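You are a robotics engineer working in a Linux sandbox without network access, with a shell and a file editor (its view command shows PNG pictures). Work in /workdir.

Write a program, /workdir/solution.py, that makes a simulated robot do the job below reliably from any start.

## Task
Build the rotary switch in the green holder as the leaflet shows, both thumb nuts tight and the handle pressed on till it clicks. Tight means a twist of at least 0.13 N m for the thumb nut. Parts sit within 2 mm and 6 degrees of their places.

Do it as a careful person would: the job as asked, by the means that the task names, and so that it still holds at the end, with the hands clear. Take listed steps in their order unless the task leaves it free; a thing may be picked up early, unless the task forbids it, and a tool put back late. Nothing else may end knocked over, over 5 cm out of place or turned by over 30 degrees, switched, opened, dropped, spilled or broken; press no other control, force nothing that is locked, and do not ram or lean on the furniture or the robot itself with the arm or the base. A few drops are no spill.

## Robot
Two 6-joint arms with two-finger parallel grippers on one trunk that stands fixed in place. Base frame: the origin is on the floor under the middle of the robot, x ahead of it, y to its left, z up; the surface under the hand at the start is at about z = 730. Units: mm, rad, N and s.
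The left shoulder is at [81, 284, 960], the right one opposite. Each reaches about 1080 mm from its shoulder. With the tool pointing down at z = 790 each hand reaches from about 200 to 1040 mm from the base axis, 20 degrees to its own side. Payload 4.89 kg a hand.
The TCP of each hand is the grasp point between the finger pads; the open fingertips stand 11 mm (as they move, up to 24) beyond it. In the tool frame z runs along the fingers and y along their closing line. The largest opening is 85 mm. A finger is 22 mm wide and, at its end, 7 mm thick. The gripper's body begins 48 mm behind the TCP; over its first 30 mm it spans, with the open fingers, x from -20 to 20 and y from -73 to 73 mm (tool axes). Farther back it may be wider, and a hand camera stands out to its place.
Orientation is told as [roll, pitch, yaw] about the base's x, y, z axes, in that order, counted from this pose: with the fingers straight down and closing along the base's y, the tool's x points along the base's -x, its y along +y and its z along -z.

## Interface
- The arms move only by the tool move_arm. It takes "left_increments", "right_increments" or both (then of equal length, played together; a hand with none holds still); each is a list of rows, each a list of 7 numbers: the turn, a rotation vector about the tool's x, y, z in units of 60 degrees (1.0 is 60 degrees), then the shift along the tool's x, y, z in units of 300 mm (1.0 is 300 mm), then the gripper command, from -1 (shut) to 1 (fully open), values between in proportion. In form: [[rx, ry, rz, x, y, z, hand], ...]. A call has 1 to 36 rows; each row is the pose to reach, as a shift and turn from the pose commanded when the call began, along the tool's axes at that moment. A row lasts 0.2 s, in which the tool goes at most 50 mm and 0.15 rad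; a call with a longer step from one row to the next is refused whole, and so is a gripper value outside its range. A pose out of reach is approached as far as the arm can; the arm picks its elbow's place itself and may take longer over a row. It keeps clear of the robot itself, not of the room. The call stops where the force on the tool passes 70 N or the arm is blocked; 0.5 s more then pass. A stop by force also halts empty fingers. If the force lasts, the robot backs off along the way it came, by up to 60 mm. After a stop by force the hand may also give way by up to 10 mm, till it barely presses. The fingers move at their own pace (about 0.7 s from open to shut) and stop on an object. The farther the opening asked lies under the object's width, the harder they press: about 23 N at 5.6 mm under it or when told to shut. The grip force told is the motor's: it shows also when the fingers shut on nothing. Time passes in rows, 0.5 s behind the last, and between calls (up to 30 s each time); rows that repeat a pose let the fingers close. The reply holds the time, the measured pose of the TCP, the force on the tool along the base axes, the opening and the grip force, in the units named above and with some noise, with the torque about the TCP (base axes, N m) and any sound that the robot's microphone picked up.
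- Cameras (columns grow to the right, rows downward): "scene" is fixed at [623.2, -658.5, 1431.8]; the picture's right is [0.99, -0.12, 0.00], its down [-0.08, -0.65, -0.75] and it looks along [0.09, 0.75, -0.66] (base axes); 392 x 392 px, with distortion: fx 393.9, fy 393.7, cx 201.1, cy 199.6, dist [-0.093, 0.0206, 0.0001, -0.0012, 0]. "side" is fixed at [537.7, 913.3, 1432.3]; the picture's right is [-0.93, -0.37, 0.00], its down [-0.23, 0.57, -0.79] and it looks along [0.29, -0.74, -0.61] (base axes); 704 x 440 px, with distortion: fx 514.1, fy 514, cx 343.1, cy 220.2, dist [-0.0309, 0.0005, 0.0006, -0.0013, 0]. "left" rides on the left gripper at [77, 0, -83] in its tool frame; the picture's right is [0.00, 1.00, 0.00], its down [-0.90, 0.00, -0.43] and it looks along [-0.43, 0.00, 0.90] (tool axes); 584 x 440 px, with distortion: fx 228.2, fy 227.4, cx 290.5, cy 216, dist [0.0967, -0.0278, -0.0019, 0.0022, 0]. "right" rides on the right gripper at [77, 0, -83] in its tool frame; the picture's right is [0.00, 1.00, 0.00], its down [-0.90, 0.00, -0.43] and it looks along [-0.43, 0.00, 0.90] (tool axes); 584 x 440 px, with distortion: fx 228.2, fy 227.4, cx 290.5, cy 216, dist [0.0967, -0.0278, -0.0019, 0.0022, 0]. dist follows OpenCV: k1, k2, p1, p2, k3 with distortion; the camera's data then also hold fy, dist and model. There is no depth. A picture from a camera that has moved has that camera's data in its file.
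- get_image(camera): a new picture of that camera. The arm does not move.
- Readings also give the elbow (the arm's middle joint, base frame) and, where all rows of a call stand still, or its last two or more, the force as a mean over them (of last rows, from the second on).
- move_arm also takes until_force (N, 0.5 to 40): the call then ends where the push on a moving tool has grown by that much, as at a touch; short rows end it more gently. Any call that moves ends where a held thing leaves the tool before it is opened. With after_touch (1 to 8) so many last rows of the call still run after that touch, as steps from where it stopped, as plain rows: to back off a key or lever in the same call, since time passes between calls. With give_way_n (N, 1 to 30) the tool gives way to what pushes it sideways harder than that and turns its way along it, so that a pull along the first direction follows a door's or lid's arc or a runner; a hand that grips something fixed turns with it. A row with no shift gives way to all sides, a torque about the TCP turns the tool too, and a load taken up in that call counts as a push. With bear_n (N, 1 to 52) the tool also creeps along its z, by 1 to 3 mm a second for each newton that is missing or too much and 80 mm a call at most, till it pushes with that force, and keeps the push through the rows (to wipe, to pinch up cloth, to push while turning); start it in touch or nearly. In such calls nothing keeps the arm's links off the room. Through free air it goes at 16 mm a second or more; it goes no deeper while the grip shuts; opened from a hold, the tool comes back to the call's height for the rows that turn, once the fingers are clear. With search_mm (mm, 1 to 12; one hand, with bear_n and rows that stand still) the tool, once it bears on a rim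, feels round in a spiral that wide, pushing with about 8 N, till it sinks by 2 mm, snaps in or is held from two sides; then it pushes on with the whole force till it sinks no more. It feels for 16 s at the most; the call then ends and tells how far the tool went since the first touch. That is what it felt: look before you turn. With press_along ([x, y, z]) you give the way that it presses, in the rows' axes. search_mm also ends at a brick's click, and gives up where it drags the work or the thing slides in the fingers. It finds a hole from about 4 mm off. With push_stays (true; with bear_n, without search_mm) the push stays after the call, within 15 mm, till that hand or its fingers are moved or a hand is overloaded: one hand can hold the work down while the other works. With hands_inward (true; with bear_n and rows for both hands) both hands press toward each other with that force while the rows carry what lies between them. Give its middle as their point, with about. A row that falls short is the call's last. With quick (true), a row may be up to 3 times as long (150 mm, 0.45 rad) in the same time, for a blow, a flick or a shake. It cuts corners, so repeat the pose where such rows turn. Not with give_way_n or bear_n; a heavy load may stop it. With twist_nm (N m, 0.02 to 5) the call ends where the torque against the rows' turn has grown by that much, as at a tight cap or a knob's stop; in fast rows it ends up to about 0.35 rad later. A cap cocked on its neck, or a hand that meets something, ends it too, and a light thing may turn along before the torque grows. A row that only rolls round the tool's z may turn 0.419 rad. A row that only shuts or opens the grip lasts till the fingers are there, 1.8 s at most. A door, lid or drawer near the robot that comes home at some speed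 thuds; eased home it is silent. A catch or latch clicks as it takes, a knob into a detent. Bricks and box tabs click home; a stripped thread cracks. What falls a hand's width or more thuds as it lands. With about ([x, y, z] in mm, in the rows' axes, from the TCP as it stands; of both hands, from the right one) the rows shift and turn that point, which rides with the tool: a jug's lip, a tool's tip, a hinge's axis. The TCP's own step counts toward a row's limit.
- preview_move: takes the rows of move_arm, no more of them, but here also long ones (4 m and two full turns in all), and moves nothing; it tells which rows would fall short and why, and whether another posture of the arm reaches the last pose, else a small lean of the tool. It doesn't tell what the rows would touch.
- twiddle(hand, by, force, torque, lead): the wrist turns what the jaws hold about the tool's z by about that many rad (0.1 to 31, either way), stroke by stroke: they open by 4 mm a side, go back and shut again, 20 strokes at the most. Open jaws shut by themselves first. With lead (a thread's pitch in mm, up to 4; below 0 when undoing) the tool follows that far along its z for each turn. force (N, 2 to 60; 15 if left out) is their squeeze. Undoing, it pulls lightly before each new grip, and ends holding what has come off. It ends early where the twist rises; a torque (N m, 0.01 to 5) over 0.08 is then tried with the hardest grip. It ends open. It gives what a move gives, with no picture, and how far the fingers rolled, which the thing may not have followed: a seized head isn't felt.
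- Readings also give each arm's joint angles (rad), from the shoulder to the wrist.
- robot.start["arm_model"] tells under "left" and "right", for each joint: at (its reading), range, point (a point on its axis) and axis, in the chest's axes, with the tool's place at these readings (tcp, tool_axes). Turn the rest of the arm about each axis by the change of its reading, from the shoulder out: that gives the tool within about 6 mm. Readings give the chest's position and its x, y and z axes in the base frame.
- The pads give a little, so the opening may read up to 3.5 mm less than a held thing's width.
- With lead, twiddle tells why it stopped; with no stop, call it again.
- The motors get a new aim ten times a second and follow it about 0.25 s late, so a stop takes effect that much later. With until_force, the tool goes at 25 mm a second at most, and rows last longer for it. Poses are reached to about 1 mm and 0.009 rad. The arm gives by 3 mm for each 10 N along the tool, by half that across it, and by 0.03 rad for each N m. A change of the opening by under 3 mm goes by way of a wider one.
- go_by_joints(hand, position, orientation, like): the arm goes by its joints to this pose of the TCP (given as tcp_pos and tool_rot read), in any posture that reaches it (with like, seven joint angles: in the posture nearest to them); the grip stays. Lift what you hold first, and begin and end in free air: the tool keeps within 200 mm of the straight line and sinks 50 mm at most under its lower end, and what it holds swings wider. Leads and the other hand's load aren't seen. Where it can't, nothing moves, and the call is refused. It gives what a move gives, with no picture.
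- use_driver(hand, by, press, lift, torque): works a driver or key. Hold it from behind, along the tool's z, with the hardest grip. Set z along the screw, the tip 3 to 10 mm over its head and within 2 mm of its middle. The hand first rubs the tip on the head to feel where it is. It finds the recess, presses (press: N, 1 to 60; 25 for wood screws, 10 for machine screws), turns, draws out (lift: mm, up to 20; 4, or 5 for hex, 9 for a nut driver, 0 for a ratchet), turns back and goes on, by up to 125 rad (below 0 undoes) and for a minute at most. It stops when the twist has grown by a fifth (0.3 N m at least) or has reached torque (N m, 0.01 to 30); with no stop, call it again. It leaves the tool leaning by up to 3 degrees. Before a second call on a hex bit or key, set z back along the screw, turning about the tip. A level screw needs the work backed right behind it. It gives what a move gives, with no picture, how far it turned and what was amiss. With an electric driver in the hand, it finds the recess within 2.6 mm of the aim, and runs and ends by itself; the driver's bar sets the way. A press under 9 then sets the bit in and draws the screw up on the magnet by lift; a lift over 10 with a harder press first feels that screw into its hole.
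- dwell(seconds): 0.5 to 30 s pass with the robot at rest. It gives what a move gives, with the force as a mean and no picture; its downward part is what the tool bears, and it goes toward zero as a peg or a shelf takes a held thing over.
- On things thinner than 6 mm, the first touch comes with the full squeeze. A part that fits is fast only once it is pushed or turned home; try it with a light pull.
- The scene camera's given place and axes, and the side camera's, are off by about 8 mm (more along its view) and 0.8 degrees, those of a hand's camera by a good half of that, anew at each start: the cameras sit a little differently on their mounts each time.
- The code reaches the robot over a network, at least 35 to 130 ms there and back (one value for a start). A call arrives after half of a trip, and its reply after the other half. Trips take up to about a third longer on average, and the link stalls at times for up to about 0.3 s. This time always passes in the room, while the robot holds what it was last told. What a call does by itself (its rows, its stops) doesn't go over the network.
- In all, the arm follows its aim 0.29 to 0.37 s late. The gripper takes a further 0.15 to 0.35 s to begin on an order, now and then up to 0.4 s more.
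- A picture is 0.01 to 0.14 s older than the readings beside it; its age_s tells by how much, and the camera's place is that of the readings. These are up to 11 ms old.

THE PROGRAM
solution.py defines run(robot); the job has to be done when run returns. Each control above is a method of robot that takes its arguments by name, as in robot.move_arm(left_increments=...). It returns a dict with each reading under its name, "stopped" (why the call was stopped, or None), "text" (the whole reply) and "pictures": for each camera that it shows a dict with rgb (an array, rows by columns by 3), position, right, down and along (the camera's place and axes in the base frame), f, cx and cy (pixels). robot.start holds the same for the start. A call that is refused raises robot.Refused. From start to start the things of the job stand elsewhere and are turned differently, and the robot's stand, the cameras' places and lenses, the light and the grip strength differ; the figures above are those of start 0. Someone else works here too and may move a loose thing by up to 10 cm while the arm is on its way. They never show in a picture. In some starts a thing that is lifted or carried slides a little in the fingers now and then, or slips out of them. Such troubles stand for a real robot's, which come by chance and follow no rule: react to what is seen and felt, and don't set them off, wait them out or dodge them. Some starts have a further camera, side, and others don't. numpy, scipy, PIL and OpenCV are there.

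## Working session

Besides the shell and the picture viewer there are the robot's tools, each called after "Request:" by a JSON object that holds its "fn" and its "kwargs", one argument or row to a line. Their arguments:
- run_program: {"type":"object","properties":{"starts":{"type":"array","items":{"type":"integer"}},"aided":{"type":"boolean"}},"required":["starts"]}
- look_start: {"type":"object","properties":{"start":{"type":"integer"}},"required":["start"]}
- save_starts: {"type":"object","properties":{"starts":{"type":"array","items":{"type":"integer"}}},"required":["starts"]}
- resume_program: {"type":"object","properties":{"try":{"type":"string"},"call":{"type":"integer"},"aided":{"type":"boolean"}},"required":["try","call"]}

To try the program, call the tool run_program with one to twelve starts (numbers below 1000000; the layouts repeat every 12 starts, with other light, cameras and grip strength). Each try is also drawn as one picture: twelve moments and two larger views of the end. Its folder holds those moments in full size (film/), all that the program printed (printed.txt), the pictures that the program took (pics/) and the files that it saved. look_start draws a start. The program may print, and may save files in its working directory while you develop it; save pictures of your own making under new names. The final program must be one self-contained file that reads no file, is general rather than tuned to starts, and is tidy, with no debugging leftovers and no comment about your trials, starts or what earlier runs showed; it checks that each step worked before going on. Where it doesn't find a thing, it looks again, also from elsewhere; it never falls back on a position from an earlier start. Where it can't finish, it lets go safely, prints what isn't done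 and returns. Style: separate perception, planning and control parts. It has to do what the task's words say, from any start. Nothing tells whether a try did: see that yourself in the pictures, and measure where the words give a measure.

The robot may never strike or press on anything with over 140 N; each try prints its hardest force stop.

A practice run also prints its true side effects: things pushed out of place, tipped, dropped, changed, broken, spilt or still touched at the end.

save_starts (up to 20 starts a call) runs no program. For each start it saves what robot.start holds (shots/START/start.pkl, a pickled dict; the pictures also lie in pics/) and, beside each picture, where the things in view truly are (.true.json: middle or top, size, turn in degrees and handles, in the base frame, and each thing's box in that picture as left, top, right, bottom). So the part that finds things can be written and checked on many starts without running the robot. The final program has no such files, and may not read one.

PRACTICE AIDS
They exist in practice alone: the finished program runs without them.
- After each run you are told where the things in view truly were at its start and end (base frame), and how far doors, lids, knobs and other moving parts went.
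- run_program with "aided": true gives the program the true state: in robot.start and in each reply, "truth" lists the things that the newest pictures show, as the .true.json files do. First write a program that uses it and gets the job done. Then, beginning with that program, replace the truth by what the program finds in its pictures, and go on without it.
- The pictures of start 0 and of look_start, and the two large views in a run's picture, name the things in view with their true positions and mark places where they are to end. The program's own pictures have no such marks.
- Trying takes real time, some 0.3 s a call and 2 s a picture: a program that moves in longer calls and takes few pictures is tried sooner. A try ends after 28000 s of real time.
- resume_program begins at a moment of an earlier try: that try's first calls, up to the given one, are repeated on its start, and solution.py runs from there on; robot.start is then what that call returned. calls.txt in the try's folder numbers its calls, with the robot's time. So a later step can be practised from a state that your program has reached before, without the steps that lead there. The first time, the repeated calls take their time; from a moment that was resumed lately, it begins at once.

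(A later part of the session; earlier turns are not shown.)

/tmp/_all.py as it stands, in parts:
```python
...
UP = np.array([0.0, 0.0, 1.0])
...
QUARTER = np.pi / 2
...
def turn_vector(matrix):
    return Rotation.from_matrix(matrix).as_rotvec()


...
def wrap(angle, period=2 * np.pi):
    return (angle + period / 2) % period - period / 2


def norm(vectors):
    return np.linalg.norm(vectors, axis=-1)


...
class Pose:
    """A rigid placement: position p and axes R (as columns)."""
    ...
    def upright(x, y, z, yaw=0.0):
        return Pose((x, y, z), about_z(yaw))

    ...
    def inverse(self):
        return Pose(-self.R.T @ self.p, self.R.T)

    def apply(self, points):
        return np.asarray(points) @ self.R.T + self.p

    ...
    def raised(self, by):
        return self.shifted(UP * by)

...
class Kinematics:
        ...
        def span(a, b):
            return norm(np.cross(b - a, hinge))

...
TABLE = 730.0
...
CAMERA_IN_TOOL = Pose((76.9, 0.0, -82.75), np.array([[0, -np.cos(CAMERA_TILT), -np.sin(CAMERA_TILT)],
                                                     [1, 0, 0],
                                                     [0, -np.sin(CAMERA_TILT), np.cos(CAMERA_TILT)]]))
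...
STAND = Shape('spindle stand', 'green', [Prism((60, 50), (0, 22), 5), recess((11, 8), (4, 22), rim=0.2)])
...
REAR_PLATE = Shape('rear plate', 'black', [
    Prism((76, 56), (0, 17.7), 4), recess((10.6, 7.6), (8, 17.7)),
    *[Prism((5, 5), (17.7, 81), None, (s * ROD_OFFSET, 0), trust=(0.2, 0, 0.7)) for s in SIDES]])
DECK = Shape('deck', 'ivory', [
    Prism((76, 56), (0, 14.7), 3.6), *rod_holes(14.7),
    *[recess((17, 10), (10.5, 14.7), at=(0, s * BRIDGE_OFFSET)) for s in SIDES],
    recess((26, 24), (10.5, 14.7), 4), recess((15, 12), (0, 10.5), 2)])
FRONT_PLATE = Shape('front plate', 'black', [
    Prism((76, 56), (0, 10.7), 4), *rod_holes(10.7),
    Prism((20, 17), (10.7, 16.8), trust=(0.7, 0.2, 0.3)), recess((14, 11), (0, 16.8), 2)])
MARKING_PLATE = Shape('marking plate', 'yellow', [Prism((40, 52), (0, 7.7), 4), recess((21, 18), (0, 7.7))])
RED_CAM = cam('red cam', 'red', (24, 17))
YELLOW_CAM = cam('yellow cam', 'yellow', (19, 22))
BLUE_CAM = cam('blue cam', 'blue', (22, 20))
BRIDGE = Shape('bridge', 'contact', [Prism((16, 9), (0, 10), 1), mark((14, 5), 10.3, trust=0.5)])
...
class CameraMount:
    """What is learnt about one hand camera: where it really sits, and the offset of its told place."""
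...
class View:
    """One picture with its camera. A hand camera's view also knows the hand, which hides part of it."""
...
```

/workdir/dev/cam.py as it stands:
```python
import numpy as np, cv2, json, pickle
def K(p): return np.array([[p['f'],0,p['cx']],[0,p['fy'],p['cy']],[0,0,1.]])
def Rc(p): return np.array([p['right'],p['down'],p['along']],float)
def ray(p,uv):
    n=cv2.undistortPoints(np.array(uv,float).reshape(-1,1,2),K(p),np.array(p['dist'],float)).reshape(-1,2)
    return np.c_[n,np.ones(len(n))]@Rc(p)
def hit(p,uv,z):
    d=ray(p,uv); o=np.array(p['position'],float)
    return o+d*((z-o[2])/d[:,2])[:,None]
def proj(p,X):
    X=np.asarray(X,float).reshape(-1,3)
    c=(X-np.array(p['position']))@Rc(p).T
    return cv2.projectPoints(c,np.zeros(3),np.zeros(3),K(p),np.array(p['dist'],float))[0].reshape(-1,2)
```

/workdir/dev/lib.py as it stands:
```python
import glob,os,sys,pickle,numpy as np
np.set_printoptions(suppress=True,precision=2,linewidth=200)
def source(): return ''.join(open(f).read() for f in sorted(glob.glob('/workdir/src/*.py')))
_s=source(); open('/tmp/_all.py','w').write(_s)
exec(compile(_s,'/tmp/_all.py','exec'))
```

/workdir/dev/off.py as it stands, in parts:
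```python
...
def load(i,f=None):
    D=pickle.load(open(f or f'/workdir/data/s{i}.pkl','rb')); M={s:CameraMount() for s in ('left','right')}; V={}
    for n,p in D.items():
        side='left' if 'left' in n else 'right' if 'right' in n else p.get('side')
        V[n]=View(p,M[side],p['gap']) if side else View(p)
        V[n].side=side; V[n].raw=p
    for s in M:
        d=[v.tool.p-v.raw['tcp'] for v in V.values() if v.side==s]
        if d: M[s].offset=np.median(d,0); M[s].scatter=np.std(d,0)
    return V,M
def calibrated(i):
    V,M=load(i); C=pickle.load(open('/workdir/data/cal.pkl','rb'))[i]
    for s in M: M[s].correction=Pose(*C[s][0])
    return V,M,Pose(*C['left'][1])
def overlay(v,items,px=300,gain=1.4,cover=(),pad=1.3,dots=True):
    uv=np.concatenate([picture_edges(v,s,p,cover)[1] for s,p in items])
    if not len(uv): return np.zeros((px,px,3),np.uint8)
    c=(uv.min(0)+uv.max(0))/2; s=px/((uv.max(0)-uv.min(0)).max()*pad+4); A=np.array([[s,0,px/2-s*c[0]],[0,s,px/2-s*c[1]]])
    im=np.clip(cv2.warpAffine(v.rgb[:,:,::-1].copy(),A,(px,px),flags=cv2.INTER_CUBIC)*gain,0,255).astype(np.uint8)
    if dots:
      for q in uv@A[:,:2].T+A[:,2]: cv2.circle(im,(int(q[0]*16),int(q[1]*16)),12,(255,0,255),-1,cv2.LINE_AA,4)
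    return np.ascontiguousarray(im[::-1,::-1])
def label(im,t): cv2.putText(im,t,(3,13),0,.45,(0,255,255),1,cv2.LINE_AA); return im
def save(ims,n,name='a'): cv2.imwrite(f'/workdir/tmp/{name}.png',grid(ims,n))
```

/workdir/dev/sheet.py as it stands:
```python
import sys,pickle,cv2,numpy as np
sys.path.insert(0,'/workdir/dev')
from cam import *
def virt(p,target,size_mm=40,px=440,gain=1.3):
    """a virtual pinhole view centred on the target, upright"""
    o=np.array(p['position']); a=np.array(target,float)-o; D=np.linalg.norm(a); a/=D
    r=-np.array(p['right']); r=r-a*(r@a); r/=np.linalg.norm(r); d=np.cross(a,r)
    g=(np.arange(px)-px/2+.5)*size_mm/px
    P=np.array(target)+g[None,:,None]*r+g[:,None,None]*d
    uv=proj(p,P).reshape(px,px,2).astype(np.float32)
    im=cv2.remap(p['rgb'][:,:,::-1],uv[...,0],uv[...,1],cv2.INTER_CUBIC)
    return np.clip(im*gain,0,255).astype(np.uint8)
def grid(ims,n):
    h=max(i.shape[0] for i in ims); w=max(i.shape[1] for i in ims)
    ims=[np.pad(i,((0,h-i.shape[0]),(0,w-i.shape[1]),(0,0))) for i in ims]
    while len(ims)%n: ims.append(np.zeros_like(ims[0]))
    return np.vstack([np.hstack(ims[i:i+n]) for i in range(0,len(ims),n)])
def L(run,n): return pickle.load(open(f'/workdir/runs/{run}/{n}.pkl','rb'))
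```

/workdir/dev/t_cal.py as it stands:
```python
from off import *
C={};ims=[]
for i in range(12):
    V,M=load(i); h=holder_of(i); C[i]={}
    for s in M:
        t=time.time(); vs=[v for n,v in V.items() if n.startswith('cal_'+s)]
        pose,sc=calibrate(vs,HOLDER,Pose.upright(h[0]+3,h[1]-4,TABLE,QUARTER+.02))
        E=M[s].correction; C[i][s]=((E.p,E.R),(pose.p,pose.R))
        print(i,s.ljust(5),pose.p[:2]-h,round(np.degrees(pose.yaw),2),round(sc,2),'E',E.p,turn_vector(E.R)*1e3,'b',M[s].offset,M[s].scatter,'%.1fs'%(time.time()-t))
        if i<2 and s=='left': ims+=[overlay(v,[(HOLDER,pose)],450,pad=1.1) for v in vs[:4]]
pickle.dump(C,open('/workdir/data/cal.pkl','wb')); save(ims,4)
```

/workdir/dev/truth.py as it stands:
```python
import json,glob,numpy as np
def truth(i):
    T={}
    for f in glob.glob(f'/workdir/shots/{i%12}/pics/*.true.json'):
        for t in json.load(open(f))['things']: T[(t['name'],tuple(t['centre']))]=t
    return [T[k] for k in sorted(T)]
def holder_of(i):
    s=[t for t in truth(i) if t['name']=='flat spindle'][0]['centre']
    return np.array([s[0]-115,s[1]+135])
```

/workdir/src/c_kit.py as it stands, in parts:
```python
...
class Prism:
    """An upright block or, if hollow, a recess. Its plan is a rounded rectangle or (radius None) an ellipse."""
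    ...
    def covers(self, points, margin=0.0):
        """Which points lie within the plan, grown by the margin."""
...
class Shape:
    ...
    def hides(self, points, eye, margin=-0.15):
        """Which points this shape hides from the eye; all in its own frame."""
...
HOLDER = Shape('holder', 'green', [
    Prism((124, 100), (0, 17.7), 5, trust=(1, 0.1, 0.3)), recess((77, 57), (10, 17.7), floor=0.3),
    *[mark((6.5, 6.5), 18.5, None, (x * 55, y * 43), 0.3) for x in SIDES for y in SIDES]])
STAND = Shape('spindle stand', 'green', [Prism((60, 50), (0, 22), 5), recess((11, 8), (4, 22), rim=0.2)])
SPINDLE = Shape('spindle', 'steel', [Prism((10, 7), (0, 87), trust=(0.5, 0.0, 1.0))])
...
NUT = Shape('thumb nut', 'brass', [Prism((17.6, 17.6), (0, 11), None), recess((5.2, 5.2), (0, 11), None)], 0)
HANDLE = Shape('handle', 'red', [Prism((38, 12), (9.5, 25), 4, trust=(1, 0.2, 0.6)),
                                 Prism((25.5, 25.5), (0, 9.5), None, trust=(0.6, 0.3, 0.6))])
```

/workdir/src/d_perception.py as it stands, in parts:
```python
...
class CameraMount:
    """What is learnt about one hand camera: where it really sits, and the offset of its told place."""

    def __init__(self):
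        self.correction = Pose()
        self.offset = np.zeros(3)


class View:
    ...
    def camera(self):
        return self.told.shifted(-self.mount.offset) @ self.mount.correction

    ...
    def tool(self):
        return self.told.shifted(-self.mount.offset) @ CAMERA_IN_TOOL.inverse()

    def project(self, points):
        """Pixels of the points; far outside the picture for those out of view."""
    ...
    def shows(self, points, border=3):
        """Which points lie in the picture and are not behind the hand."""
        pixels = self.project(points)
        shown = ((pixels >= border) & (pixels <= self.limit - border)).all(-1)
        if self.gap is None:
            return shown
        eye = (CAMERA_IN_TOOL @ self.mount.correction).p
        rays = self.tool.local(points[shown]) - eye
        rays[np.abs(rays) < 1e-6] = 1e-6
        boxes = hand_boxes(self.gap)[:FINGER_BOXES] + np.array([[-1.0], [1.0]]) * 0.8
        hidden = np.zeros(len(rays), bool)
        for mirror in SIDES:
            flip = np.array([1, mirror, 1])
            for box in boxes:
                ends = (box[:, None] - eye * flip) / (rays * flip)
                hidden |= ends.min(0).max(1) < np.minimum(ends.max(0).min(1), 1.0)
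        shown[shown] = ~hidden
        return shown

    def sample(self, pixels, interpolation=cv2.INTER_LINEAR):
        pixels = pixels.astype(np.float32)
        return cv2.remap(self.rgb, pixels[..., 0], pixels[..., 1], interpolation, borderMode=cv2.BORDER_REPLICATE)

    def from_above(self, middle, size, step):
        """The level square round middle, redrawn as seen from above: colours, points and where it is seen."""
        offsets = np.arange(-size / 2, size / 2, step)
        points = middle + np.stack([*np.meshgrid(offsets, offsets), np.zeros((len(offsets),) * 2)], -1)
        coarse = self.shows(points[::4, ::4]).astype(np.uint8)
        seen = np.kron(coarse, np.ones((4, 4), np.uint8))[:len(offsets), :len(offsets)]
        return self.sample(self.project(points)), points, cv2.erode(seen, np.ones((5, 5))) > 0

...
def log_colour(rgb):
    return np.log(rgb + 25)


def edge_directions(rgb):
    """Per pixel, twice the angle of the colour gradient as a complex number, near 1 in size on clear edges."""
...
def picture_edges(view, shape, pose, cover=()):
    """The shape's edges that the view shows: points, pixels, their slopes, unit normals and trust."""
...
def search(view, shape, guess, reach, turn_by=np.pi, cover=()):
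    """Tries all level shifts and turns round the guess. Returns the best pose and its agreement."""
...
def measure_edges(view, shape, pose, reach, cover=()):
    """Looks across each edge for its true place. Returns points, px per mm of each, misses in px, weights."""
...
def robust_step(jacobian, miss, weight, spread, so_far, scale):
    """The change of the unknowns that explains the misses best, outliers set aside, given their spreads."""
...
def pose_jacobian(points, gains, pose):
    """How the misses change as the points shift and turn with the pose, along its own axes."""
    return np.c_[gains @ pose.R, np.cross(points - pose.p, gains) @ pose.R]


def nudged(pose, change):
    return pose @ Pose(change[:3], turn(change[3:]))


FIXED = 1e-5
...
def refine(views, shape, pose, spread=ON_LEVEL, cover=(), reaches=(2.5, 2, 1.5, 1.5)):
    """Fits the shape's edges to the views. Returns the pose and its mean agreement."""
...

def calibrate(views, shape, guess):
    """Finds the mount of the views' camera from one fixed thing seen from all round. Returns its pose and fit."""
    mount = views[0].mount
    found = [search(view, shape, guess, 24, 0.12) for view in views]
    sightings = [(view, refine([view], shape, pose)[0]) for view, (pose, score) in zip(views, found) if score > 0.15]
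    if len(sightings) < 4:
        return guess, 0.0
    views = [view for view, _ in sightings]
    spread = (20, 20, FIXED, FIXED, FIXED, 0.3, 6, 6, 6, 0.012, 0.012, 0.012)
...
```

```bash
cd /workdir/src; python - <<'E'
s=open('d_perception.py').read()
s=s.replace('''    """What is learnt about one hand camera: where it really sits, and the offset of its told place."""

    def __init__(self):
        self.correction = Pose()
        self.offset = np.zeros(3)
''','''    """What is learnt about one hand camera."""

    def __init__(self):
        self.told = CAMERA_IN_TOOL      # where the pictures' data put it on the tool
        self.offset = np.zeros(3)       # by how much those data differ from the arm's readings
        self.correction = Pose()        # from its told place to its real one

    def match_readings(self, views, tools):
        """Ties the pictures' camera data to the tool poses that were read with them."""
        axes = Rotation.from_matrix([tool.R.T @ view.told.R for view, tool in zip(views, tools)]).mean()
        rows = np.concatenate([np.c_[np.eye(3), tool.R] for tool in tools])
        spans = np.concatenate([view.told.p - tool.p for view, tool in zip(views, tools)])
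        solution = np.linalg.solve(rows.T @ rows + np.diag([0.02, 0.02, 5, 0, 0, 0]), rows.T @ spans)
        self.offset, self.told = solution[:3], Pose(solution[3:], axes.as_matrix())
''')
s=s.replace("@ CAMERA_IN_TOOL.inverse()","@ self.mount.told.inverse()").replace("eye = (CAMERA_IN_TOOL @ self.mount.correction).p","eye = (self.mount.told @ self.mount.correction).p")
open('d_perception.py','w').write(s)
s=open('../dev/off.py').read()
s=s.replace('''        d=[v.tool.p-v.raw['tcp'] for v in V.values() if v.side==s]
        if d: M[s].offset=np.median(d,0); M[s].scatter=np.std(d,0)''','''        vs=[v for n,v in V.items() if v.side==s and n.startswith('cal')]
        if vs: M[s].match_readings(vs,[Pose(v.raw['tcp'],v.raw['R']) for v in vs])''')
open('../dev/off.py','w').write(s)
E
cd ../dev; sed -i 's/,M\[s\].scatter//' t_cal.py; python t_cal.py | cut -c1-50
cat > t_parts.py <<'E'
from off import *
S={'rear plate':REAR_PLATE,'contact deck':DECK,'red cam':RED_CAM,'yellow cam':YELLOW_CAM,'blue cam':BLUE_CAM,'contact bridge':BRIDGE,'front plate':FRONT_PLATE,'marking plate':MARKING_PLATE,'flat spindle':STAND}
R={};ims={}
for i in range(12):
    V,M,H=calibrated(i)
    for t in truth(i):
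        sh=S[t['name']]; T=Pose.upright(*t['centre'][:2],TABLE,np.radians(t['yaw']))
        for n,v in V.items():
            if not n.startswith('sur'): continue
            D=norm(v.camera.p-T.p)
            if D>330 or picture_edges(v,sh,T)[4].sum()<.35 or not v.shows(T.apply(sh.face)).all(): continue
            p,sc0=search(v,sh,T,3,.15); p,sc=refine([v],sh,p)
            col=np.median(v.sample(v.project(p.apply(sh.face))[None])[0],0)
            R.setdefault(sh.name,[]).append([*(p.p-T.p)[:2],np.degrees(wrap(p.yaw-T.yaw)),sc,D,*col,i])
            ims.setdefault(sh.name,[]).append((sc,label(overlay(v,[(sh,p)],150),f'{i} {sc:.2f} {D:.0f}')))
out=[]
for k,r in R.items():
    r=np.array(r); c=np.log(r[:,5:8]+8)
    print(k.ljust(14),len(r),'rms',np.sqrt((r[:,:3]**2).mean(0)),'max',abs(r[:,:3]).max(0),'score',np.percentile(r[:,3],[0,10,50]),'R-G',np.percentile(c[:,0]-c[:,1],[0,50,100]),'G-B',np.percentile(c[:,1]-c[:,2],[0,50,100]),'G',np.percentile(r[:,6],[0,50,100]))
    l=sorted(ims[k],key=lambda a:a[0]); out+=[a[1] for a in l[:4]]+[l[int(j)][1] for j in np.linspace(5,len(l)-1,8)]
save(out,12); pickle.dump(R,open('/workdir/data/parts.pkl','wb'))
E
time python t_parts.py
```

```text
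0 left  [ 0.07 -0.05] 90.01 0.67 E [-0.89  5.69  1
0 right [ 0.14 -0.14] 89.97 0.69 E [-0.34  0.77  6
1 left  [-0.09  0.  ] 89.9 0.7 E [ 1.55 -0.48 -6.5
1 right [0.02 0.06] 90.03 0.72 E [ 0.45  1.01 -2.8
2 left  [0.13 0.01] 89.97 0.69 E [-0.5   0.08 -7.1
2 right [ 0.11 -0.05] 90.05 0.67 E [-6.78 -1.08 -1
3 left  [0.16 0.33] 89.94 0.66 E [ 3.42 -3.09  1.8
3 right [0.18 0.42] 90.09 0.64 E [ 3.08  5.75 -8.7
4 left  [ 0.03 -0.05] 89.94 0.65 E [  2.3    3.88 
4 right [-0.17 -0.17] 90.0 0.7 E [-6.91  0.97  5.2
5 left  [-0.08 -0.11] 89.93 0.68 E [-2.11  3.34  2
5 right [-0.14 -0.1 ] 90.05 0.71 E [0.35 0.05 4.29
6 left  [-0.09 -0.08] 89.9 0.67 E [-0.    1.87 -2.
6 right [-0.84 -0.94] 89.44 0.49 E [  7.29   1.29 
7 left  [ 0.63 -0.07] 89.92 0.65 E [ 4.87 -0.47 -7
7 right [ 0.65 -0.19] 90.04 0.65 E [ 2.79 -2.37  6
8 left  [-0.04 -0.01] 89.95 0.69 E [-5.66 -1.59  0
8 right [-0.    0.08] 90.1 0.7 E [ 0.66  7.55 -0.1
9 left  [-0.04 -0.51] 90.0 0.71 E [-3.53 -5.58  6.
9 right [ 0.07 -0.48] 90.01 0.68 E [-6.97 -3.06  2
10 left  [-0.06 -0.06] 89.95 0.7 E [-0.12 -0.29  9
10 right [ 0.06 -0.14] 90.0 0.7 E [ 3.97  0.52 -3.
11 left  [ 0.27 -0.03] 89.97 0.72 E [ 0.32  0.87 -
11 right [ 0.23 -0.11] 90.08 0.71 E [ 4.67 -2.04 -
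blue cam       27 rms [0.49 0.33 1.12] max [1.22 0.71 2.25] score [0.52 0.59 0.67] R-G [-0.56 -0.37 -0.21] G-B [-0.55 -0.41 -0.3 ] G [ 72.18  98.84 148.97]
bridge         164 rms [0.66 0.72 0.92] max [2.26 2.36 6.04] score [0.33 0.46 0.59] R-G [-0.01  0.06  0.22] G-B [0.05 0.24 0.47] G [ 77.12 144.39 253.72]
deck           58 rms [0.44 0.38 0.3 ] max [1.23 0.89 0.61] score [0.61 0.65 0.7 ] R-G [-0.03  0.03  0.15] G-B [0.   0.1  0.21] G [114.89 187.11 254.94]
spindle stand  23 rms [2.46 2.94 0.29] max [3.58 4.02 0.94] score [0.28 0.29 0.34] R-G [-0.3  -0.21 -0.04] G-B [-0.01  0.09  0.19] G [ 69.17  94.67 128.67]
front plate    23 rms [0.54 0.68 0.44] max [2.01 2.84 1.24] score [0.45 0.55 0.65] R-G [-0.06 -0.01  0.07] G-B [-0.08 -0.    0.09] G [27.67 65.   88.97]
marking plate  18 rms [0.33 0.52 0.22] max [0.61 1.09 0.48] score [0.69 0.69 0.73] R-G [0.1  0.18 0.24] G-B [0.72 1.27 1.86] G [115.84 181.1  229.55]
red cam        28 rms [0.62 0.54 0.96] max [1.3  1.38 2.55] score [0.6  0.62 0.68] R-G [0.4  0.86 1.19] G-B [-0.06  0.07  0.17] G [ 35.17  66.32 142.53]
yellow cam     25 rms [0.38 0.48 1.58] max [1.03 1.42 4.65] score [0.59 0.65 0.71] R-G [0.   0.18 0.32] G-B [0.63 1.01 1.45] G [115.36 176.35 253.99]
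rear plate     17 rms [0.76 0.86 0.34] max [2.58 3.06 0.67] score [0.52 0.56 0.62] R-G [-0.05 -0.01  0.09] G-B [-0.09 -0.    0.09] G [38.4  53.3  86.97]
real	0m15.628s
user	0m30.238s
sys	0m0.320s
```

View /workdir/tmp/a.png

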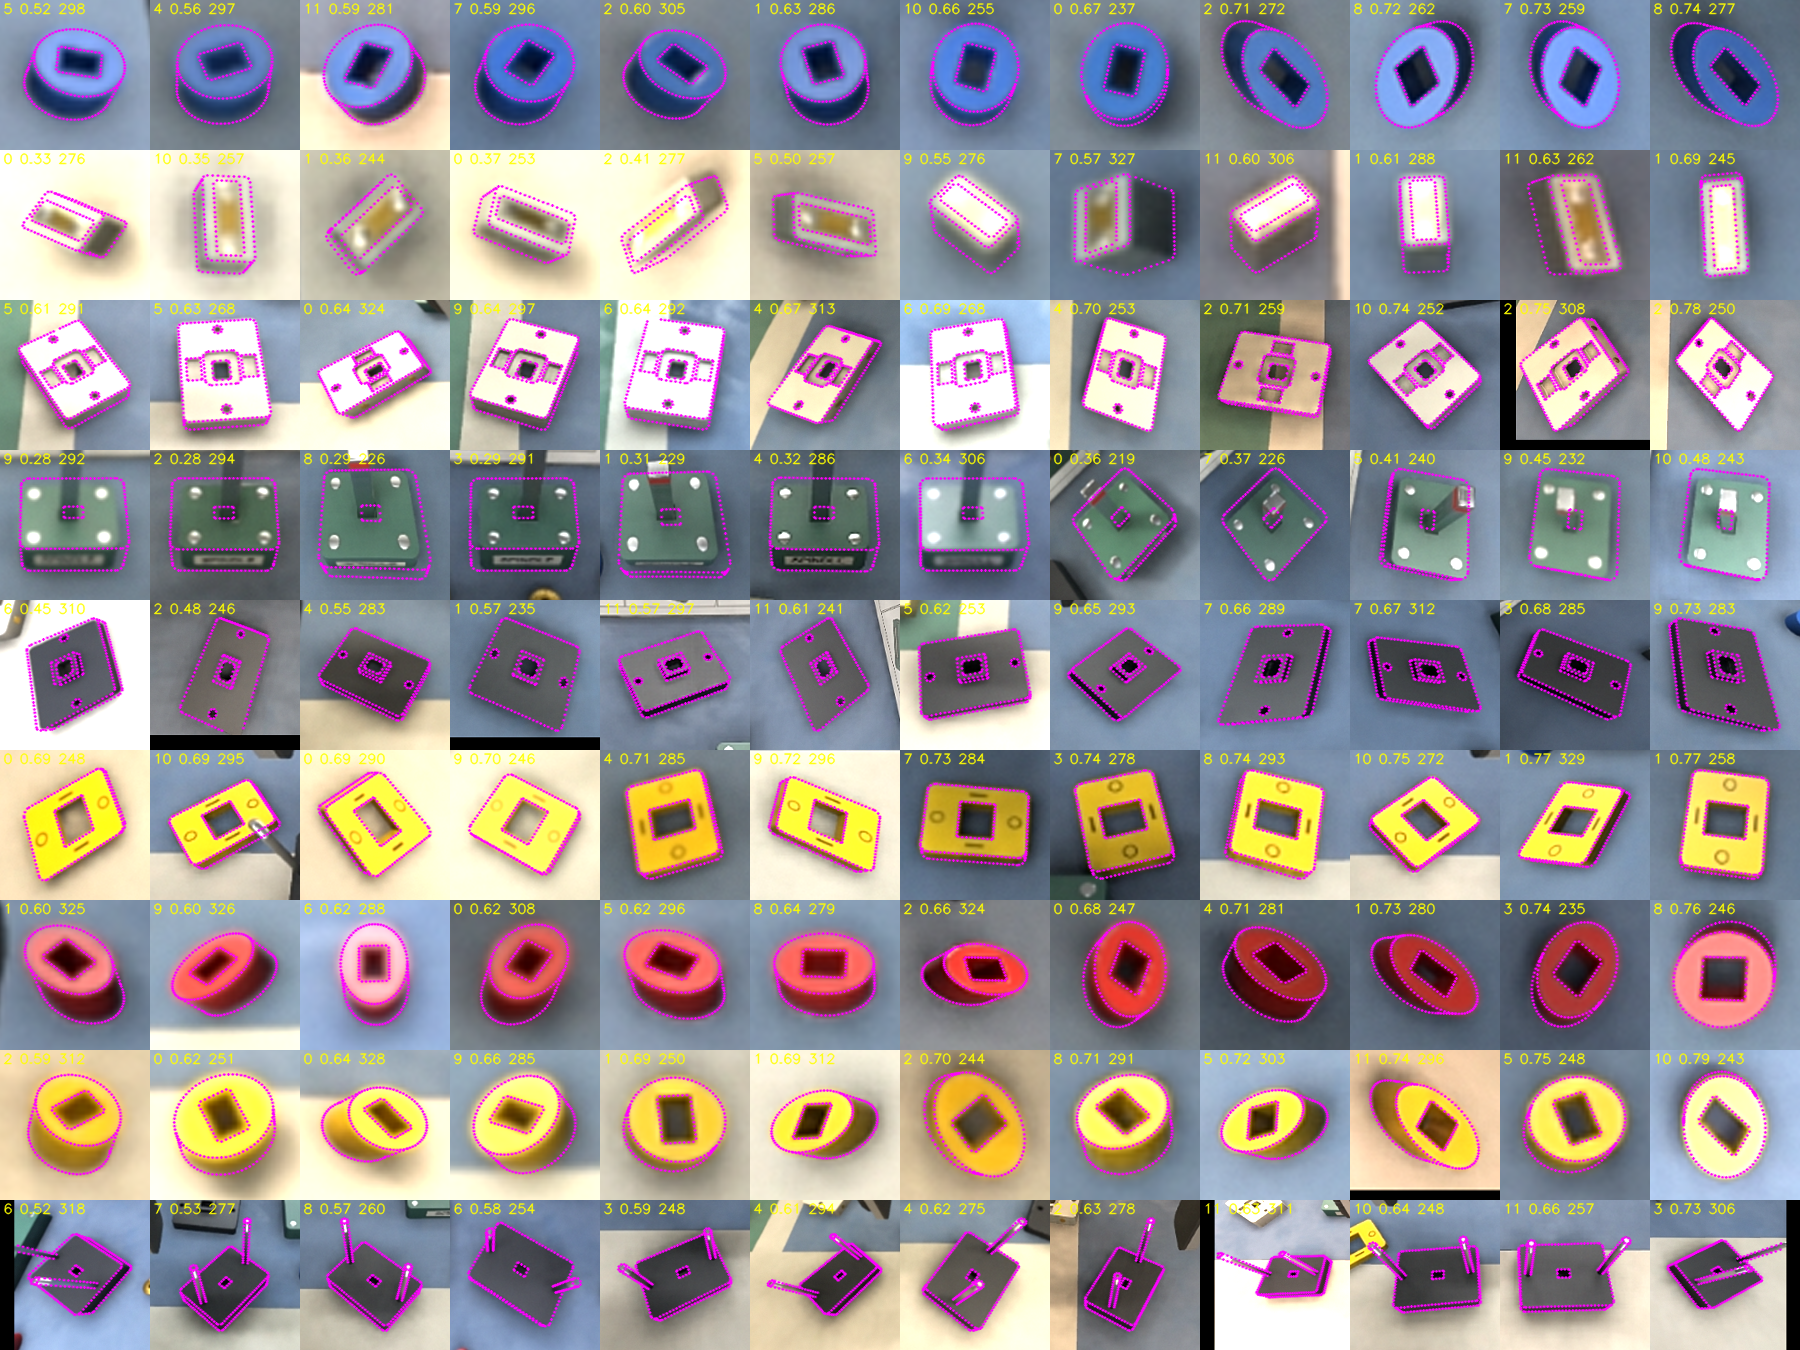

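```bash
cd /workdir/src; python - <<'E'
s=open('d_perception.py').read()
a=s.index('def calibrate(')
s=s[:a]+'''def adjust_mount(views, pose, measure, scales):
    """Fits the camera's mount and the pose of one fixed thing together to what measure finds in the views."""
    mount = views[0].mount
    spread = (20, 20, FIXED, FIXED, FIXED, 0.3, 8, 8, 8, 0.015, 0.015, 0.015)
    total = np.r_[np.zeros(6), mount.correction.p, turn_vector(mount.correction.R)]
    for scale in scales:
        rows = []
        for view in views:
            points, gains, miss, weight = measure(view, pose, scale)
            rows.append((np.c_[pose_jacobian(points, gains, pose), -pose_jacobian(points, gains, view.camera)],
                         miss, weight))
        change = robust_step(*map(np.concatenate, zip(*rows)), spread, total, scale * 0.3)
        pose, mount.correction = nudged(pose, change[:6]), nudged(mount.correction, change[6:])
        total += change
    return pose


def calibrate(views, shape, pose):
    """Finds the mount of the views' camera from one fixed thing seen from all round.

    Returns the thing's pose and its agreement in each view.
    """
    sightings = {}

    def against_sighting(view, where, _):
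        local, wanted, normals, trust = sightings[view]
        pixels, slopes = view.slopes(where.apply(local))
        gains = np.einsum('ni,nij->nj', normals, slopes)
        return where.apply(local), gains, ((wanted - pixels) * normals).sum(1), trust

    for reach, heights in ((26, (-14, -7, 0, 7, 14)), (6, (-3, 0, 3))):
        for view in views:
            found = [search(view, shape, pose.raised(height), reach, 0.03) for height in heights]
            seen, score = refine([view], shape, max(found, key=lambda f: f[1])[0], (5, 5, 5, 0.01, 0.01, 0.1))
            points, pixels, _, normals, trust = picture_edges(view, shape, seen)
            sightings[view] = seen.local(points), pixels, normals, trust * max(score, 0.0) ** 2
        pose = adjust_mount(views, pose, against_sighting, (40, 10, 3))
    pose = adjust_mount(views, pose, lambda view, where, reach: measure_edges(view, shape, where, reach),
                        (2.5, 2, 1.5, 1.5))
    return pose, [refine([view], shape, pose, reaches=())[1] for view in views]


COLOUR_BOUNDS = {       # least and most of (log red/green, log green/blue, green)
    'red': ((0.25, -0.4, 0), (3.0, 0.5, 255)),
    'yellow': ((-0.15, 0.4, 50), (0.55, 3.0, 255)),
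    'brass': ((-0.15, 0.25, 10), (0.7, 3.0, 255)),
    'blue': ((-2.0, -1.5, 20), (-0.08, -0.17, 255)),
    'green': ((-1.0, -0.15, 20), (0.03, 0.6, 255)),
    'contact': ((-0.15, -0.12, 40), (0.38, 0.75, 255)),
    'ivory': ((-0.18, -0.18, 70), (0.3, 0.4, 255)),
    'black': ((-0.2, -0.25, 0), (0.25, 0.3, 150)),
    'steel': ((-3.0, -3.0, 0), (3.0, 3.0, 255))}


def is_colour(rgb, name):
    logs = np.log(rgb + 8)
    values = np.stack([logs[..., 0] - logs[..., 1], logs[..., 1] - logs[..., 2], rgb[..., 1]], -1)
    low, high = COLOUR_BOUNDS[name]
    return ((values >= low) & (values <= high)).all(-1)


def has_its_colour(view, shape, pose):
    face = pose.apply(shape.face)
    face = face[view.shows(face)]
    return len(face) > 0.2 * len(shape.face) and bool(
        is_colour(np.median(view.sample(view.project(face)[None])[0], 0), shape.colour))


def peaks(values, radius, least, count):
    """Row and column of the highest local maxima."""
    rows, columns = np.nonzero((values >= cv2.dilate(values, np.ones((2 * radius + 1,) * 2))) & (values > least))
    return [(rows[i], columns[i]) for i in np.argsort(-values[rows, columns])[:count]]


def outline_spots(view, shape, middle, size, count):
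    """Rough poses within a square at which the outline of the shape's top may lie."""
    top, step = shape.prisms[0], shape.radius / 22
    colours, points, seen = view.from_above(np.array([*middle[:2], TABLE + top.span[1]]), size, step)
    directions = edge_directions(colours) * seen
    rims = [p.outline(step) for p in shape.prisms if abs(p.span[1] - top.span[1]) < 0.1]
    outline, normals = (np.concatenate(parts) @ (1, 1j) for parts in zip(*rims))
    yaws, scores = np.arange(0, np.pi, np.pi / 32), []
    for spin in np.exp(1j * yaws):
        kernel, cells = np.zeros((47, 47), np.complex64), np.round(outline * spin / step) + 23 + 23j
        np.add.at(kernel, (cells.imag.astype(int), cells.real.astype(int)), (normals * spin) ** 2 / len(outline))
        scores.append(sum(cv2.filter2D(part(directions).copy(), -1, part(kernel).copy(),
                                       borderType=cv2.BORDER_CONSTANT) for part in (np.real, np.imag)))
    scores = np.array(scores)
    return [Pose.upright(*points[cell][:2], TABLE, yaws[scores[:, cell[0], cell[1]].argmax()])
            for cell in peaks(scores.max(0), 8, 0.17, count)]


def specks(view, middle, size):
    """Small things that stand out from the ground within a square: their places and the colours round them."""
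    colours, points, seen = view.from_above(np.array([*middle[:2], TABLE + 7]), size, 1.0)
    small = cv2.resize(colours, None, fx=1 / 3, fy=1 / 3, interpolation=cv2.INTER_AREA).astype(np.uint8)
    ground = cv2.resize(cv2.medianBlur(small, 17), colours.shape[1::-1]).astype(np.float32)
    difference = log_colour(colours) - log_colour(ground)
    light = difference.mean(2, keepdims=True)
    contrast = np.hypot(light[..., 0], 2 * norm(difference - light)) * seen
    contrast = cv2.GaussianBlur(np.minimum(contrast, 0.5), (0, 0), 5)
    return [(points[r, c] - UP * 7, colours[max(r - 9, 0):r + 10, max(c - 9, 0):c + 10])
            for r, c in peaks(contrast, 7, 0.055, 60)]


@dataclass(eq=False)
class Sighting:
    shape: Shape
    pose: Pose
    score: float


def recognise(view, shape, guess, reach, turn_by=np.pi, cover=()):
    """The shape near the guess, or None if the view shows nothing of its form and colour there."""
    pose, score = search(view, shape, guess, reach, turn_by, cover)
    if score < 0.2:
        return None
    pose, score = refine([view], shape, pose, cover=cover)
    return Sighting(shape, pose, score) if score > 0.25 and has_its_colour(view, shape, pose) else None


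def covered(view, point, things, margin):
    """Whether one of the things (shape and pose) lies at the point or hides it."""
    return any(any(block.covers(pose.local(point), margin) for block in shape.blocks)
               or shape.hides(pose.local(point[None]), pose.local(view.camera.p), margin)[0]
               for shape, pose in things)


def find_parts(view, shapes, middle, size, known, is_open):
    """Sightings of the shapes on the table within a square, where is_open allows and nothing known is.

    Also returns the places of all small things seen there, whatever they are.
    """
    def free(point, things, margin):
        return is_open(view, point) and not covered(view, point + UP * 5, things, margin)

    found = []
    for pattern, kinds in ((REAR_PLATE, (DECK, FRONT_PLATE, REAR_PLATE)), (MARKING_PLATE, (MARKING_PLATE,))):
        kinds = [shape for shape in kinds if shape in shapes]
        for guess in outline_spots(view, pattern, middle, size, 8) if kinds else ():
            if free(guess.p, known, 0.0):
                found += filter(None, (recognise(view, shape, guess, 7, 0.1) for shape in kinds))
    large = [*known, *((s.shape, s.pose) for s in found if s.score > 0.42)]
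    places = [(place, colours) for place, colours in specks(view, middle, size) if free(place, large, 5.0)]
    for place, colours in places:
        for shape in shapes:
            if shape.radius < 25 and is_colour(colours, shape.colour).mean() > 0.12:
                found += filter(None, [recognise(view, shape, Pose(place), 5 + shape.radius * 0.35)])
    return found, [place for place, _ in places]

'''
open('d_perception.py','w').write(s)
s=open('c_kit.py').read()
s=s.replace("Prism((60, 50), (0, 22), 5)","Prism((54, 44), (0, 22), 5)")
open('c_kit.py','w').write(s)
E
cd ../dev; sed -i 's/round(sc,2)/round(min(sc),2)/' t_cal.py; python t_cal.py | cut -c1-100 | sed -n '11,18p'
cat > t_find.py <<'E'
from off import *
S={'rear plate':REAR_PLATE,'contact deck':DECK,'red cam':RED_CAM,'yellow cam':YELLOW_CAM,'blue cam':BLUE_CAM,'contact bridge':BRIDGE,'front plate':FRONT_PLATE,'marking plate':MARKING_PLATE}
SH=list(S.values())+[NUT,HANDLE]
out={}
for i in map(int,sys.argv[1:]):
    V,M,H=calibrated(i); t0=time.time(); F=[];K=[]
    known=[(HOLDER,H),(STAND,Pose.upright(H.p[0]+115,H.p[1]-135,TABLE,QUARTER))]
    def is_open(v,p):
        d=p-H.p
        if norm(p-v.camera.p)>400: return False
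        # ray crosses the leaflet plane?
        n=np.array([-.866,0,.5]); o=H.p+(188,0,0); a=(v.camera.p-o)@n; b=(p-o)@n
        if b>0: return True
        q=v.camera.p+(p-v.camera.p)*a/(a-b)
        return abs(q[1]-H.p[1]+5)>218 and abs(d[1]+5)>218
    for n,v in V.items():
        if not n.startswith('sur'): continue
        c=v.camera; ray=c.R@np.array([0,-.25,1]); mid=c.p+ray*(TABLE-c.p[2])/ray[2]
        f,k=find_parts(v,SH,mid,480,known,is_open); F+=[(s,n) for s in f]; K+=k
    out[i]=[(s.shape.name,s.pose.p,s.pose.yaw,s.score,n) for s,n in F]
    pickle.dump((out[i],K),open(f'/workdir/data/find{i}.pkl','wb'))
    print(i,'%.0fs'%(time.time()-t0),len(F),'sightings',len(K),'specks')
E
export OMP_NUM_THREADS=1 OPENBLAS_NUM_THREADS=1; (python t_find.py 0 1 2 3 4 5 & python t_find.py 6 7 8 9 10 11; wait)
cat > t_find2.py <<'E'
from off import *
N={'contact deck':'deck','contact bridge':'bridge'}
for i in range(12):
    F,K=pickle.load(open(f'/workdir/data/find{i}.pkl','rb')); h=holder_of(i); used=set(); line=[]
    for t in truth(i):
        if t['name']=='flat spindle': continue
        n=N.get(t['name'],t['name']); c=np.array(t['centre'][:2])
        near=[j for j,f in enumerate(F) if norm(f[1][:2]-c)<10]; used|=set(near)
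        good=[F[j][3] for j in near if F[j][0]==n and norm(F[j][1][:2]-c)<4 and abs(wrap(F[j][2]-np.radians(t['yaw']),np.pi))<.2]
        bad=max([(F[j][3],F[j][0]) for j in near if F[j][0]!=n],default=(0,''))
        if not good or max(good)<.47 or bad[0]>max(good)-.1: line.append(f'{n} {np.round(good,2)} rival {bad[1]} {bad[0]:.2f}')
    rest=sorted([f for j,f in enumerate(F) if j not in used],key=lambda f:-f[3]); cl=[]
    for f in rest:
        for c in cl:
            if norm(c[0][1]-f[1])<10: c.append(f); break
        else: cl.append([f])
    print(i,'|'.join(line))
    for c in cl[:6]:
        b={}
        for f in c: b.setdefault(f[0],[]).append(round(f[3],2))
        print('     ',(c[0][1][:2]-h).round(),b)
E
python t_find2.py
```

```text
5 left  [-0.08 -0.11] 89.93 0.66 E [-2.12  3.33  2.11] [-3.74  6.3  -5.08] b [-0.08 -0.32  0.  ] 2.3
5 right [-0.14 -0.1 ] 90.05 0.69 E [0.35 0.05 4.29] [-2.28 -5.22 -1.98] b [-1.08 -0.45  0.  ] 2.1s
6 left  [-0.09 -0.08] 89.9 0.64 E [-0.    1.87 -2.19] [ 1.68 -3.36  5.65] b [ 0.31 -0.13  0.  ] 2.1s
6 right [ 0.04 -0.23] 90.05 0.63 E [  2.28   2.13 -14.59] [ 1.76  8.68 -1.32] b [ 0.07 -0.89 -0.  ] 
7 left  [ 0.63 -0.07] 89.92 0.57 E [ 4.87 -0.48 -7.41] [-2.06  1.41 -5.67] b [-0.12  0.33  0.  ] 1.8
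7 right [ 0.65 -0.19] 90.04 0.62 E [ 2.79 -2.4   6.09] [-13.62  -5.11   2.  ] b [1.01 0.78 0.  ] 2.1
8 left  [-0.04 -0.01] 89.95 0.62 E [-5.66 -1.61  0.75] [-7.89  2.08  3.64] b [-0.25 -0.05 -0.  ] 2.4
8 right [-0.    0.08] 90.1 0.66 E [ 0.66  7.56 -0.1 ] [-7.05 -1.04 -0.57] b [-0.77  0.69  0.  ] 2.3s
0 55s 144 sightings 276 specks
1 53s 141 sightings 219 specks
2 53s 116 sightings 212 specks
3 51s 138 sightings 208 specks
4 50s 132 sightings 196 specks
5 44s 147 sightings 203 specks
6 57s 129 sightings 229 specks
7 55s 127 sightings 225 specks
8 53s 114 sightings 180 specks
9 50s 134 sightings 205 specks
10 52s 141 sightings 211 specks
11 43s 135 sightings 238 specks
0 bridge [0.32 0.38] rival  0.00
      [84. 43.] {'thumb nut': [0.65, 0.54, 0.54], 'yellow cam': [0.39, 0.39], 'bridge': [0.36, 0.32]}
      [ -33. -158.] {'thumb nut': [0.62, 0.55, 0.42], 'yellow cam': [0.4], 'bridge': [0.25]}
      [ -46. -387.] {'handle': [0.58, 0.57], 'red cam': [0.35, 0.3]}
      [-48. 332.] {'bridge': [0.43]}
      [-115.   88.] {'bridge': [0.42]}
      [ -36. -169.] {'bridge': [0.41]}
1 bridge [0.41 0.35] rival  0.00
      [  72. -285.] {'thumb nut': [0.68, 0.67, 0.61, 0.6], 'yellow cam': [0.41, 0.36], 'bridge': [0.36, 0.32]}
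      [-129.   38.] {'thumb nut': [0.65, 0.63, 0.46], 'yellow cam': [0.45, 0.43, 0.37], 'bridge': [0.33, 0.3]}
      [ 111. -395.] {'handle': [0.62, 0.61], 'red cam': [0.32, 0.28]}
      [-46. 166.] {'rear plate': [0.46]}
      [-27. 492.] {'bridge': [0.43]}
      [ -46. -354.] {'bridge': [0.41, 0.26, 0.26]}
2 
      [  26. -291.] {'thumb nut': [0.69, 0.65], 'yellow cam': [0.42]}
      [ 135. -221.] {'handle': [0.63, 0.58], 'red cam': [0.37, 0.35]}
      [  22. -391.] {'thumb nut': [0.59], 'yellow cam': [0.47]}
      [-117.    7.] {'marking plate': [0.36]}
      [ 89. 273.] {'bridge': [0.34]}
      [ 36. 106.] {'bridge': [0.33]}
3 
      [  65. -144.] {'thumb nut': [0.71, 0.66, 0.61], 'yellow cam': [0.44, 0.43], 'bridge': [0.35]}
      [  81. -184.] {'thumb nut': [0.68, 0.66, 0.61], 'yellow cam': [0.41, 0.39], 'bridge': [0.34]}
      [-205. -291.] {'handle': [0.63, 0.58], 'red cam': [0.38, 0.36]}
      [-28. 493.] {'bridge': [0.41]}
      [-28. 549.] {'bridge': [0.37, 0.29]}
      [ 172. -104.] {'bridge': [0.35, 0.32]}
4 
      [  37. -272.] {'thumb nut': [0.71, 0.64, 0.6], 'yellow cam': [0.46, 0.39]}
      [ -37. -285.] {'handle': [0.69, 0.66, 0.63], 'red cam': [0.35, 0.33, 0.33]}
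      [ -36. -113.] {'thumb nut': [0.68, 0.67, 0.66, 0.61, 0.53], 'yellow cam': [0.39, 0.37, 0.34, 0.32], 'bridge': [0.3, 0.3]}
      [143. 535.] {'bridge': [0.44]}
      [-26. 492.] {'bridge': [0.42]}
      [ -29. -303.] {'red cam': [0.42]}
5 
      [  -2. -102.] {'thumb nut': [0.69, 0.68, 0.66, 0.66, 0.62], 'yellow cam': [0.46, 0.38, 0.38], 'bridge': [0.35, 0.34, 0.32, 0.27]}
      [  71. -257.] {'thumb nut': [0.68, 0.67, 0.66], 'yellow cam': [0.45, 0.44, 0.39], 'bridge': [0.28]}
      [ 113. -332.] {'handle': [0.65, 0.64, 0.57], 'red cam': [0.33, 0.32, 0.27, 0.26]}
      [-29. 493.] {'bridge': [0.43]}
      [163. 195.] {'bridge': [0.42, 0.31]}
      [129. 340.] {'bridge': [0.42]}
6 
      [-79.  68.] {'thumb nut': [0.66, 0.62, 0.54, 0.53], 'yellow cam': [0.44], 'bridge': [0.35, 0.34, 0.31]}
      [125. 123.] {'handle': [0.66, 0.66, 0.63, 0.63, 0.61, 0.57], 'red cam': [0.29, 0.28]}
      [ -44. -218.] {'thumb nut': [0.65, 0.62], 'yellow cam': [0.41], 'bridge': [0.33, 0.28]}
      [-29. 491.] {'bridge': [0.42]}
      [ -22. -126.] {'rear plate': [0.41]}
      [136. 116.] {'red cam': [0.38, 0.37]}
7 
      [   8. -233.] {'thumb nut': [0.7, 0.67, 0.64, 0.3], 'yellow cam': [0.47, 0.44], 'bridge': [0.27]}
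      [-107. -276.] {'handle': [0.66, 0.63, 0.56, 0.54], 'red cam': [0.38, 0.34]}
      [-218. -174.] {'thumb nut': [0.65, 0.63], 'yellow cam': [0.45, 0.43], 'bridge': [0.33]}
      [-25. 492.] {'bridge': [0.47]}
      [-28. 552.] {'bridge': [0.42]}
      [-102. -266.] {'red cam': [0.38]}
8 bridge [0.42 0.45] rival  0.00
      [  32. -292.] {'thumb nut': [0.71, 0.71], 'yellow cam': [0.45, 0.39]}
      [  -2. -122.] {'thumb nut': [0.71, 0.7, 0.69, 0.58], 'bridge': [0.29]}
      [ -30. -305.] {'handle': [0.66, 0.64], 'red cam': [0.3, 0.29]}
      [ -42. -309.] {'red cam': [0.44, 0.34]}
      [-29. 491.] {'bridge': [0.44]}
      [-26. 552.] {'bridge': [0.41, 0.26]}
9 
      [  15. -217.] {'thumb nut': [0.65, 0.65, 0.64], 'yellow cam': [0.44, 0.43, 0.38], 'bridge': [0.39]}
      [ -30. -394.] {'thumb nut': [0.65, 0.5], 'yellow cam': [0.42], 'bridge': [0.3, 0.29]}
      [ -93. -272.] {'handle': [0.63, 0.62, 0.61, 0.6], 'red cam': [0.34, 0.34, 0.27]}
      [-26. 491.] {'bridge': [0.4]}
      [  6. 283.] {'bridge': [0.38]}
      [150. 577.] {'bridge': [0.35]}
10 bridge [0.25] rival  0.00
      [ -63. -293.] {'thumb nut': [0.7, 0.66, 0.65, 0.64, 0.6], 'yellow cam': [0.42], 'bridge': [0.33, 0.3]}
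      [ 126. -307.] {'thumb nut': [0.67, 0.63, 0.57], 'yellow cam': [0.44, 0.33], 'bridge': [0.37, 0.33, 0.31]}
      [ 78. -11.] {'handle': [0.67, 0.63, 0.5], 'red cam': [0.37]}
      [-27. 493.] {'bridge': [0.42]}
      [-26. 552.] {'bridge': [0.38, 0.31]}
      [385. 422.] {'bridge': [0.38]}
11 
      [ -26. -139.] {'thumb nut': [0.7, 0.69, 0.67, 0.6, 0.58], 'yellow cam': [0.43, 0.41, 0.36], 'bridge': [0.37, 0.35, 0.3, 0.29]}
      [ -75. -133.] {'thumb nut': [0.69, 0.67, 0.65, 0.65, 0.6, 0.35], 'yellow cam': [0.43, 0.39], 'bridge': [0.36, 0.31]}
      [-195. -214.] {'handle': [0.68, 0.53], 'red cam': [0.33, 0.3]}
      [ -22. -426.] {'thumb nut': [0.46]}
      [-40. 138.] {'bridge': [0.44, 0.33]}
      [ -74. -145.] {'bridge': [0.38, 0.27]}
```

```bash
cd /workdir/dev; cat > t_tmp.py <<'E'
from off import *
from sheet import L
m=CameraMount(); m.offset=np.array([1.04,.63,0]); C=pickle.load(open('/workdir/data/cal.pkl','rb'))[2]; m.correction=Pose(*C['right'][0])
ims=[]
for n,sh,P,ks in (('bridge',BRIDGE,(384,-251,730,1.03),range(4)),('nut',NUT,(662,-335,730,0),range(4)),('handle',HANDLE,(775,-166,730,1.15),range(6)),('spindle',STAND,(755,-80,730,QUARTER),range(3))):
    vs=[View(p,m,p['gap']) for p in (L('005_start2',f'{n}_{k}') for k in ks)]
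    p,sc=search(vs[0],sh,Pose.upright(*P),6,.3); p,sc=refine(vs,sh,p); print(n,p.p,p.yaw,sc)
    ims+=[overlay(v,[(sh,p)],300,1.1,dots=True) for v in vs]
save(ims,6)
E
python t_tmp.py
```

```text
bridge [ 384.07 -250.53  730.  ] 1.012078306761875 0.49539494010654583
nut [ 661.87 -335.79  730.  ] -0.04618074489017714 0.4700989881559368
handle [ 775.08 -165.8   730.  ] 1.1266199673500135 0.5655148218135216
spindle [755.75 -80.25 730.  ] 1.5733882190953474 0.44468856256061384
```

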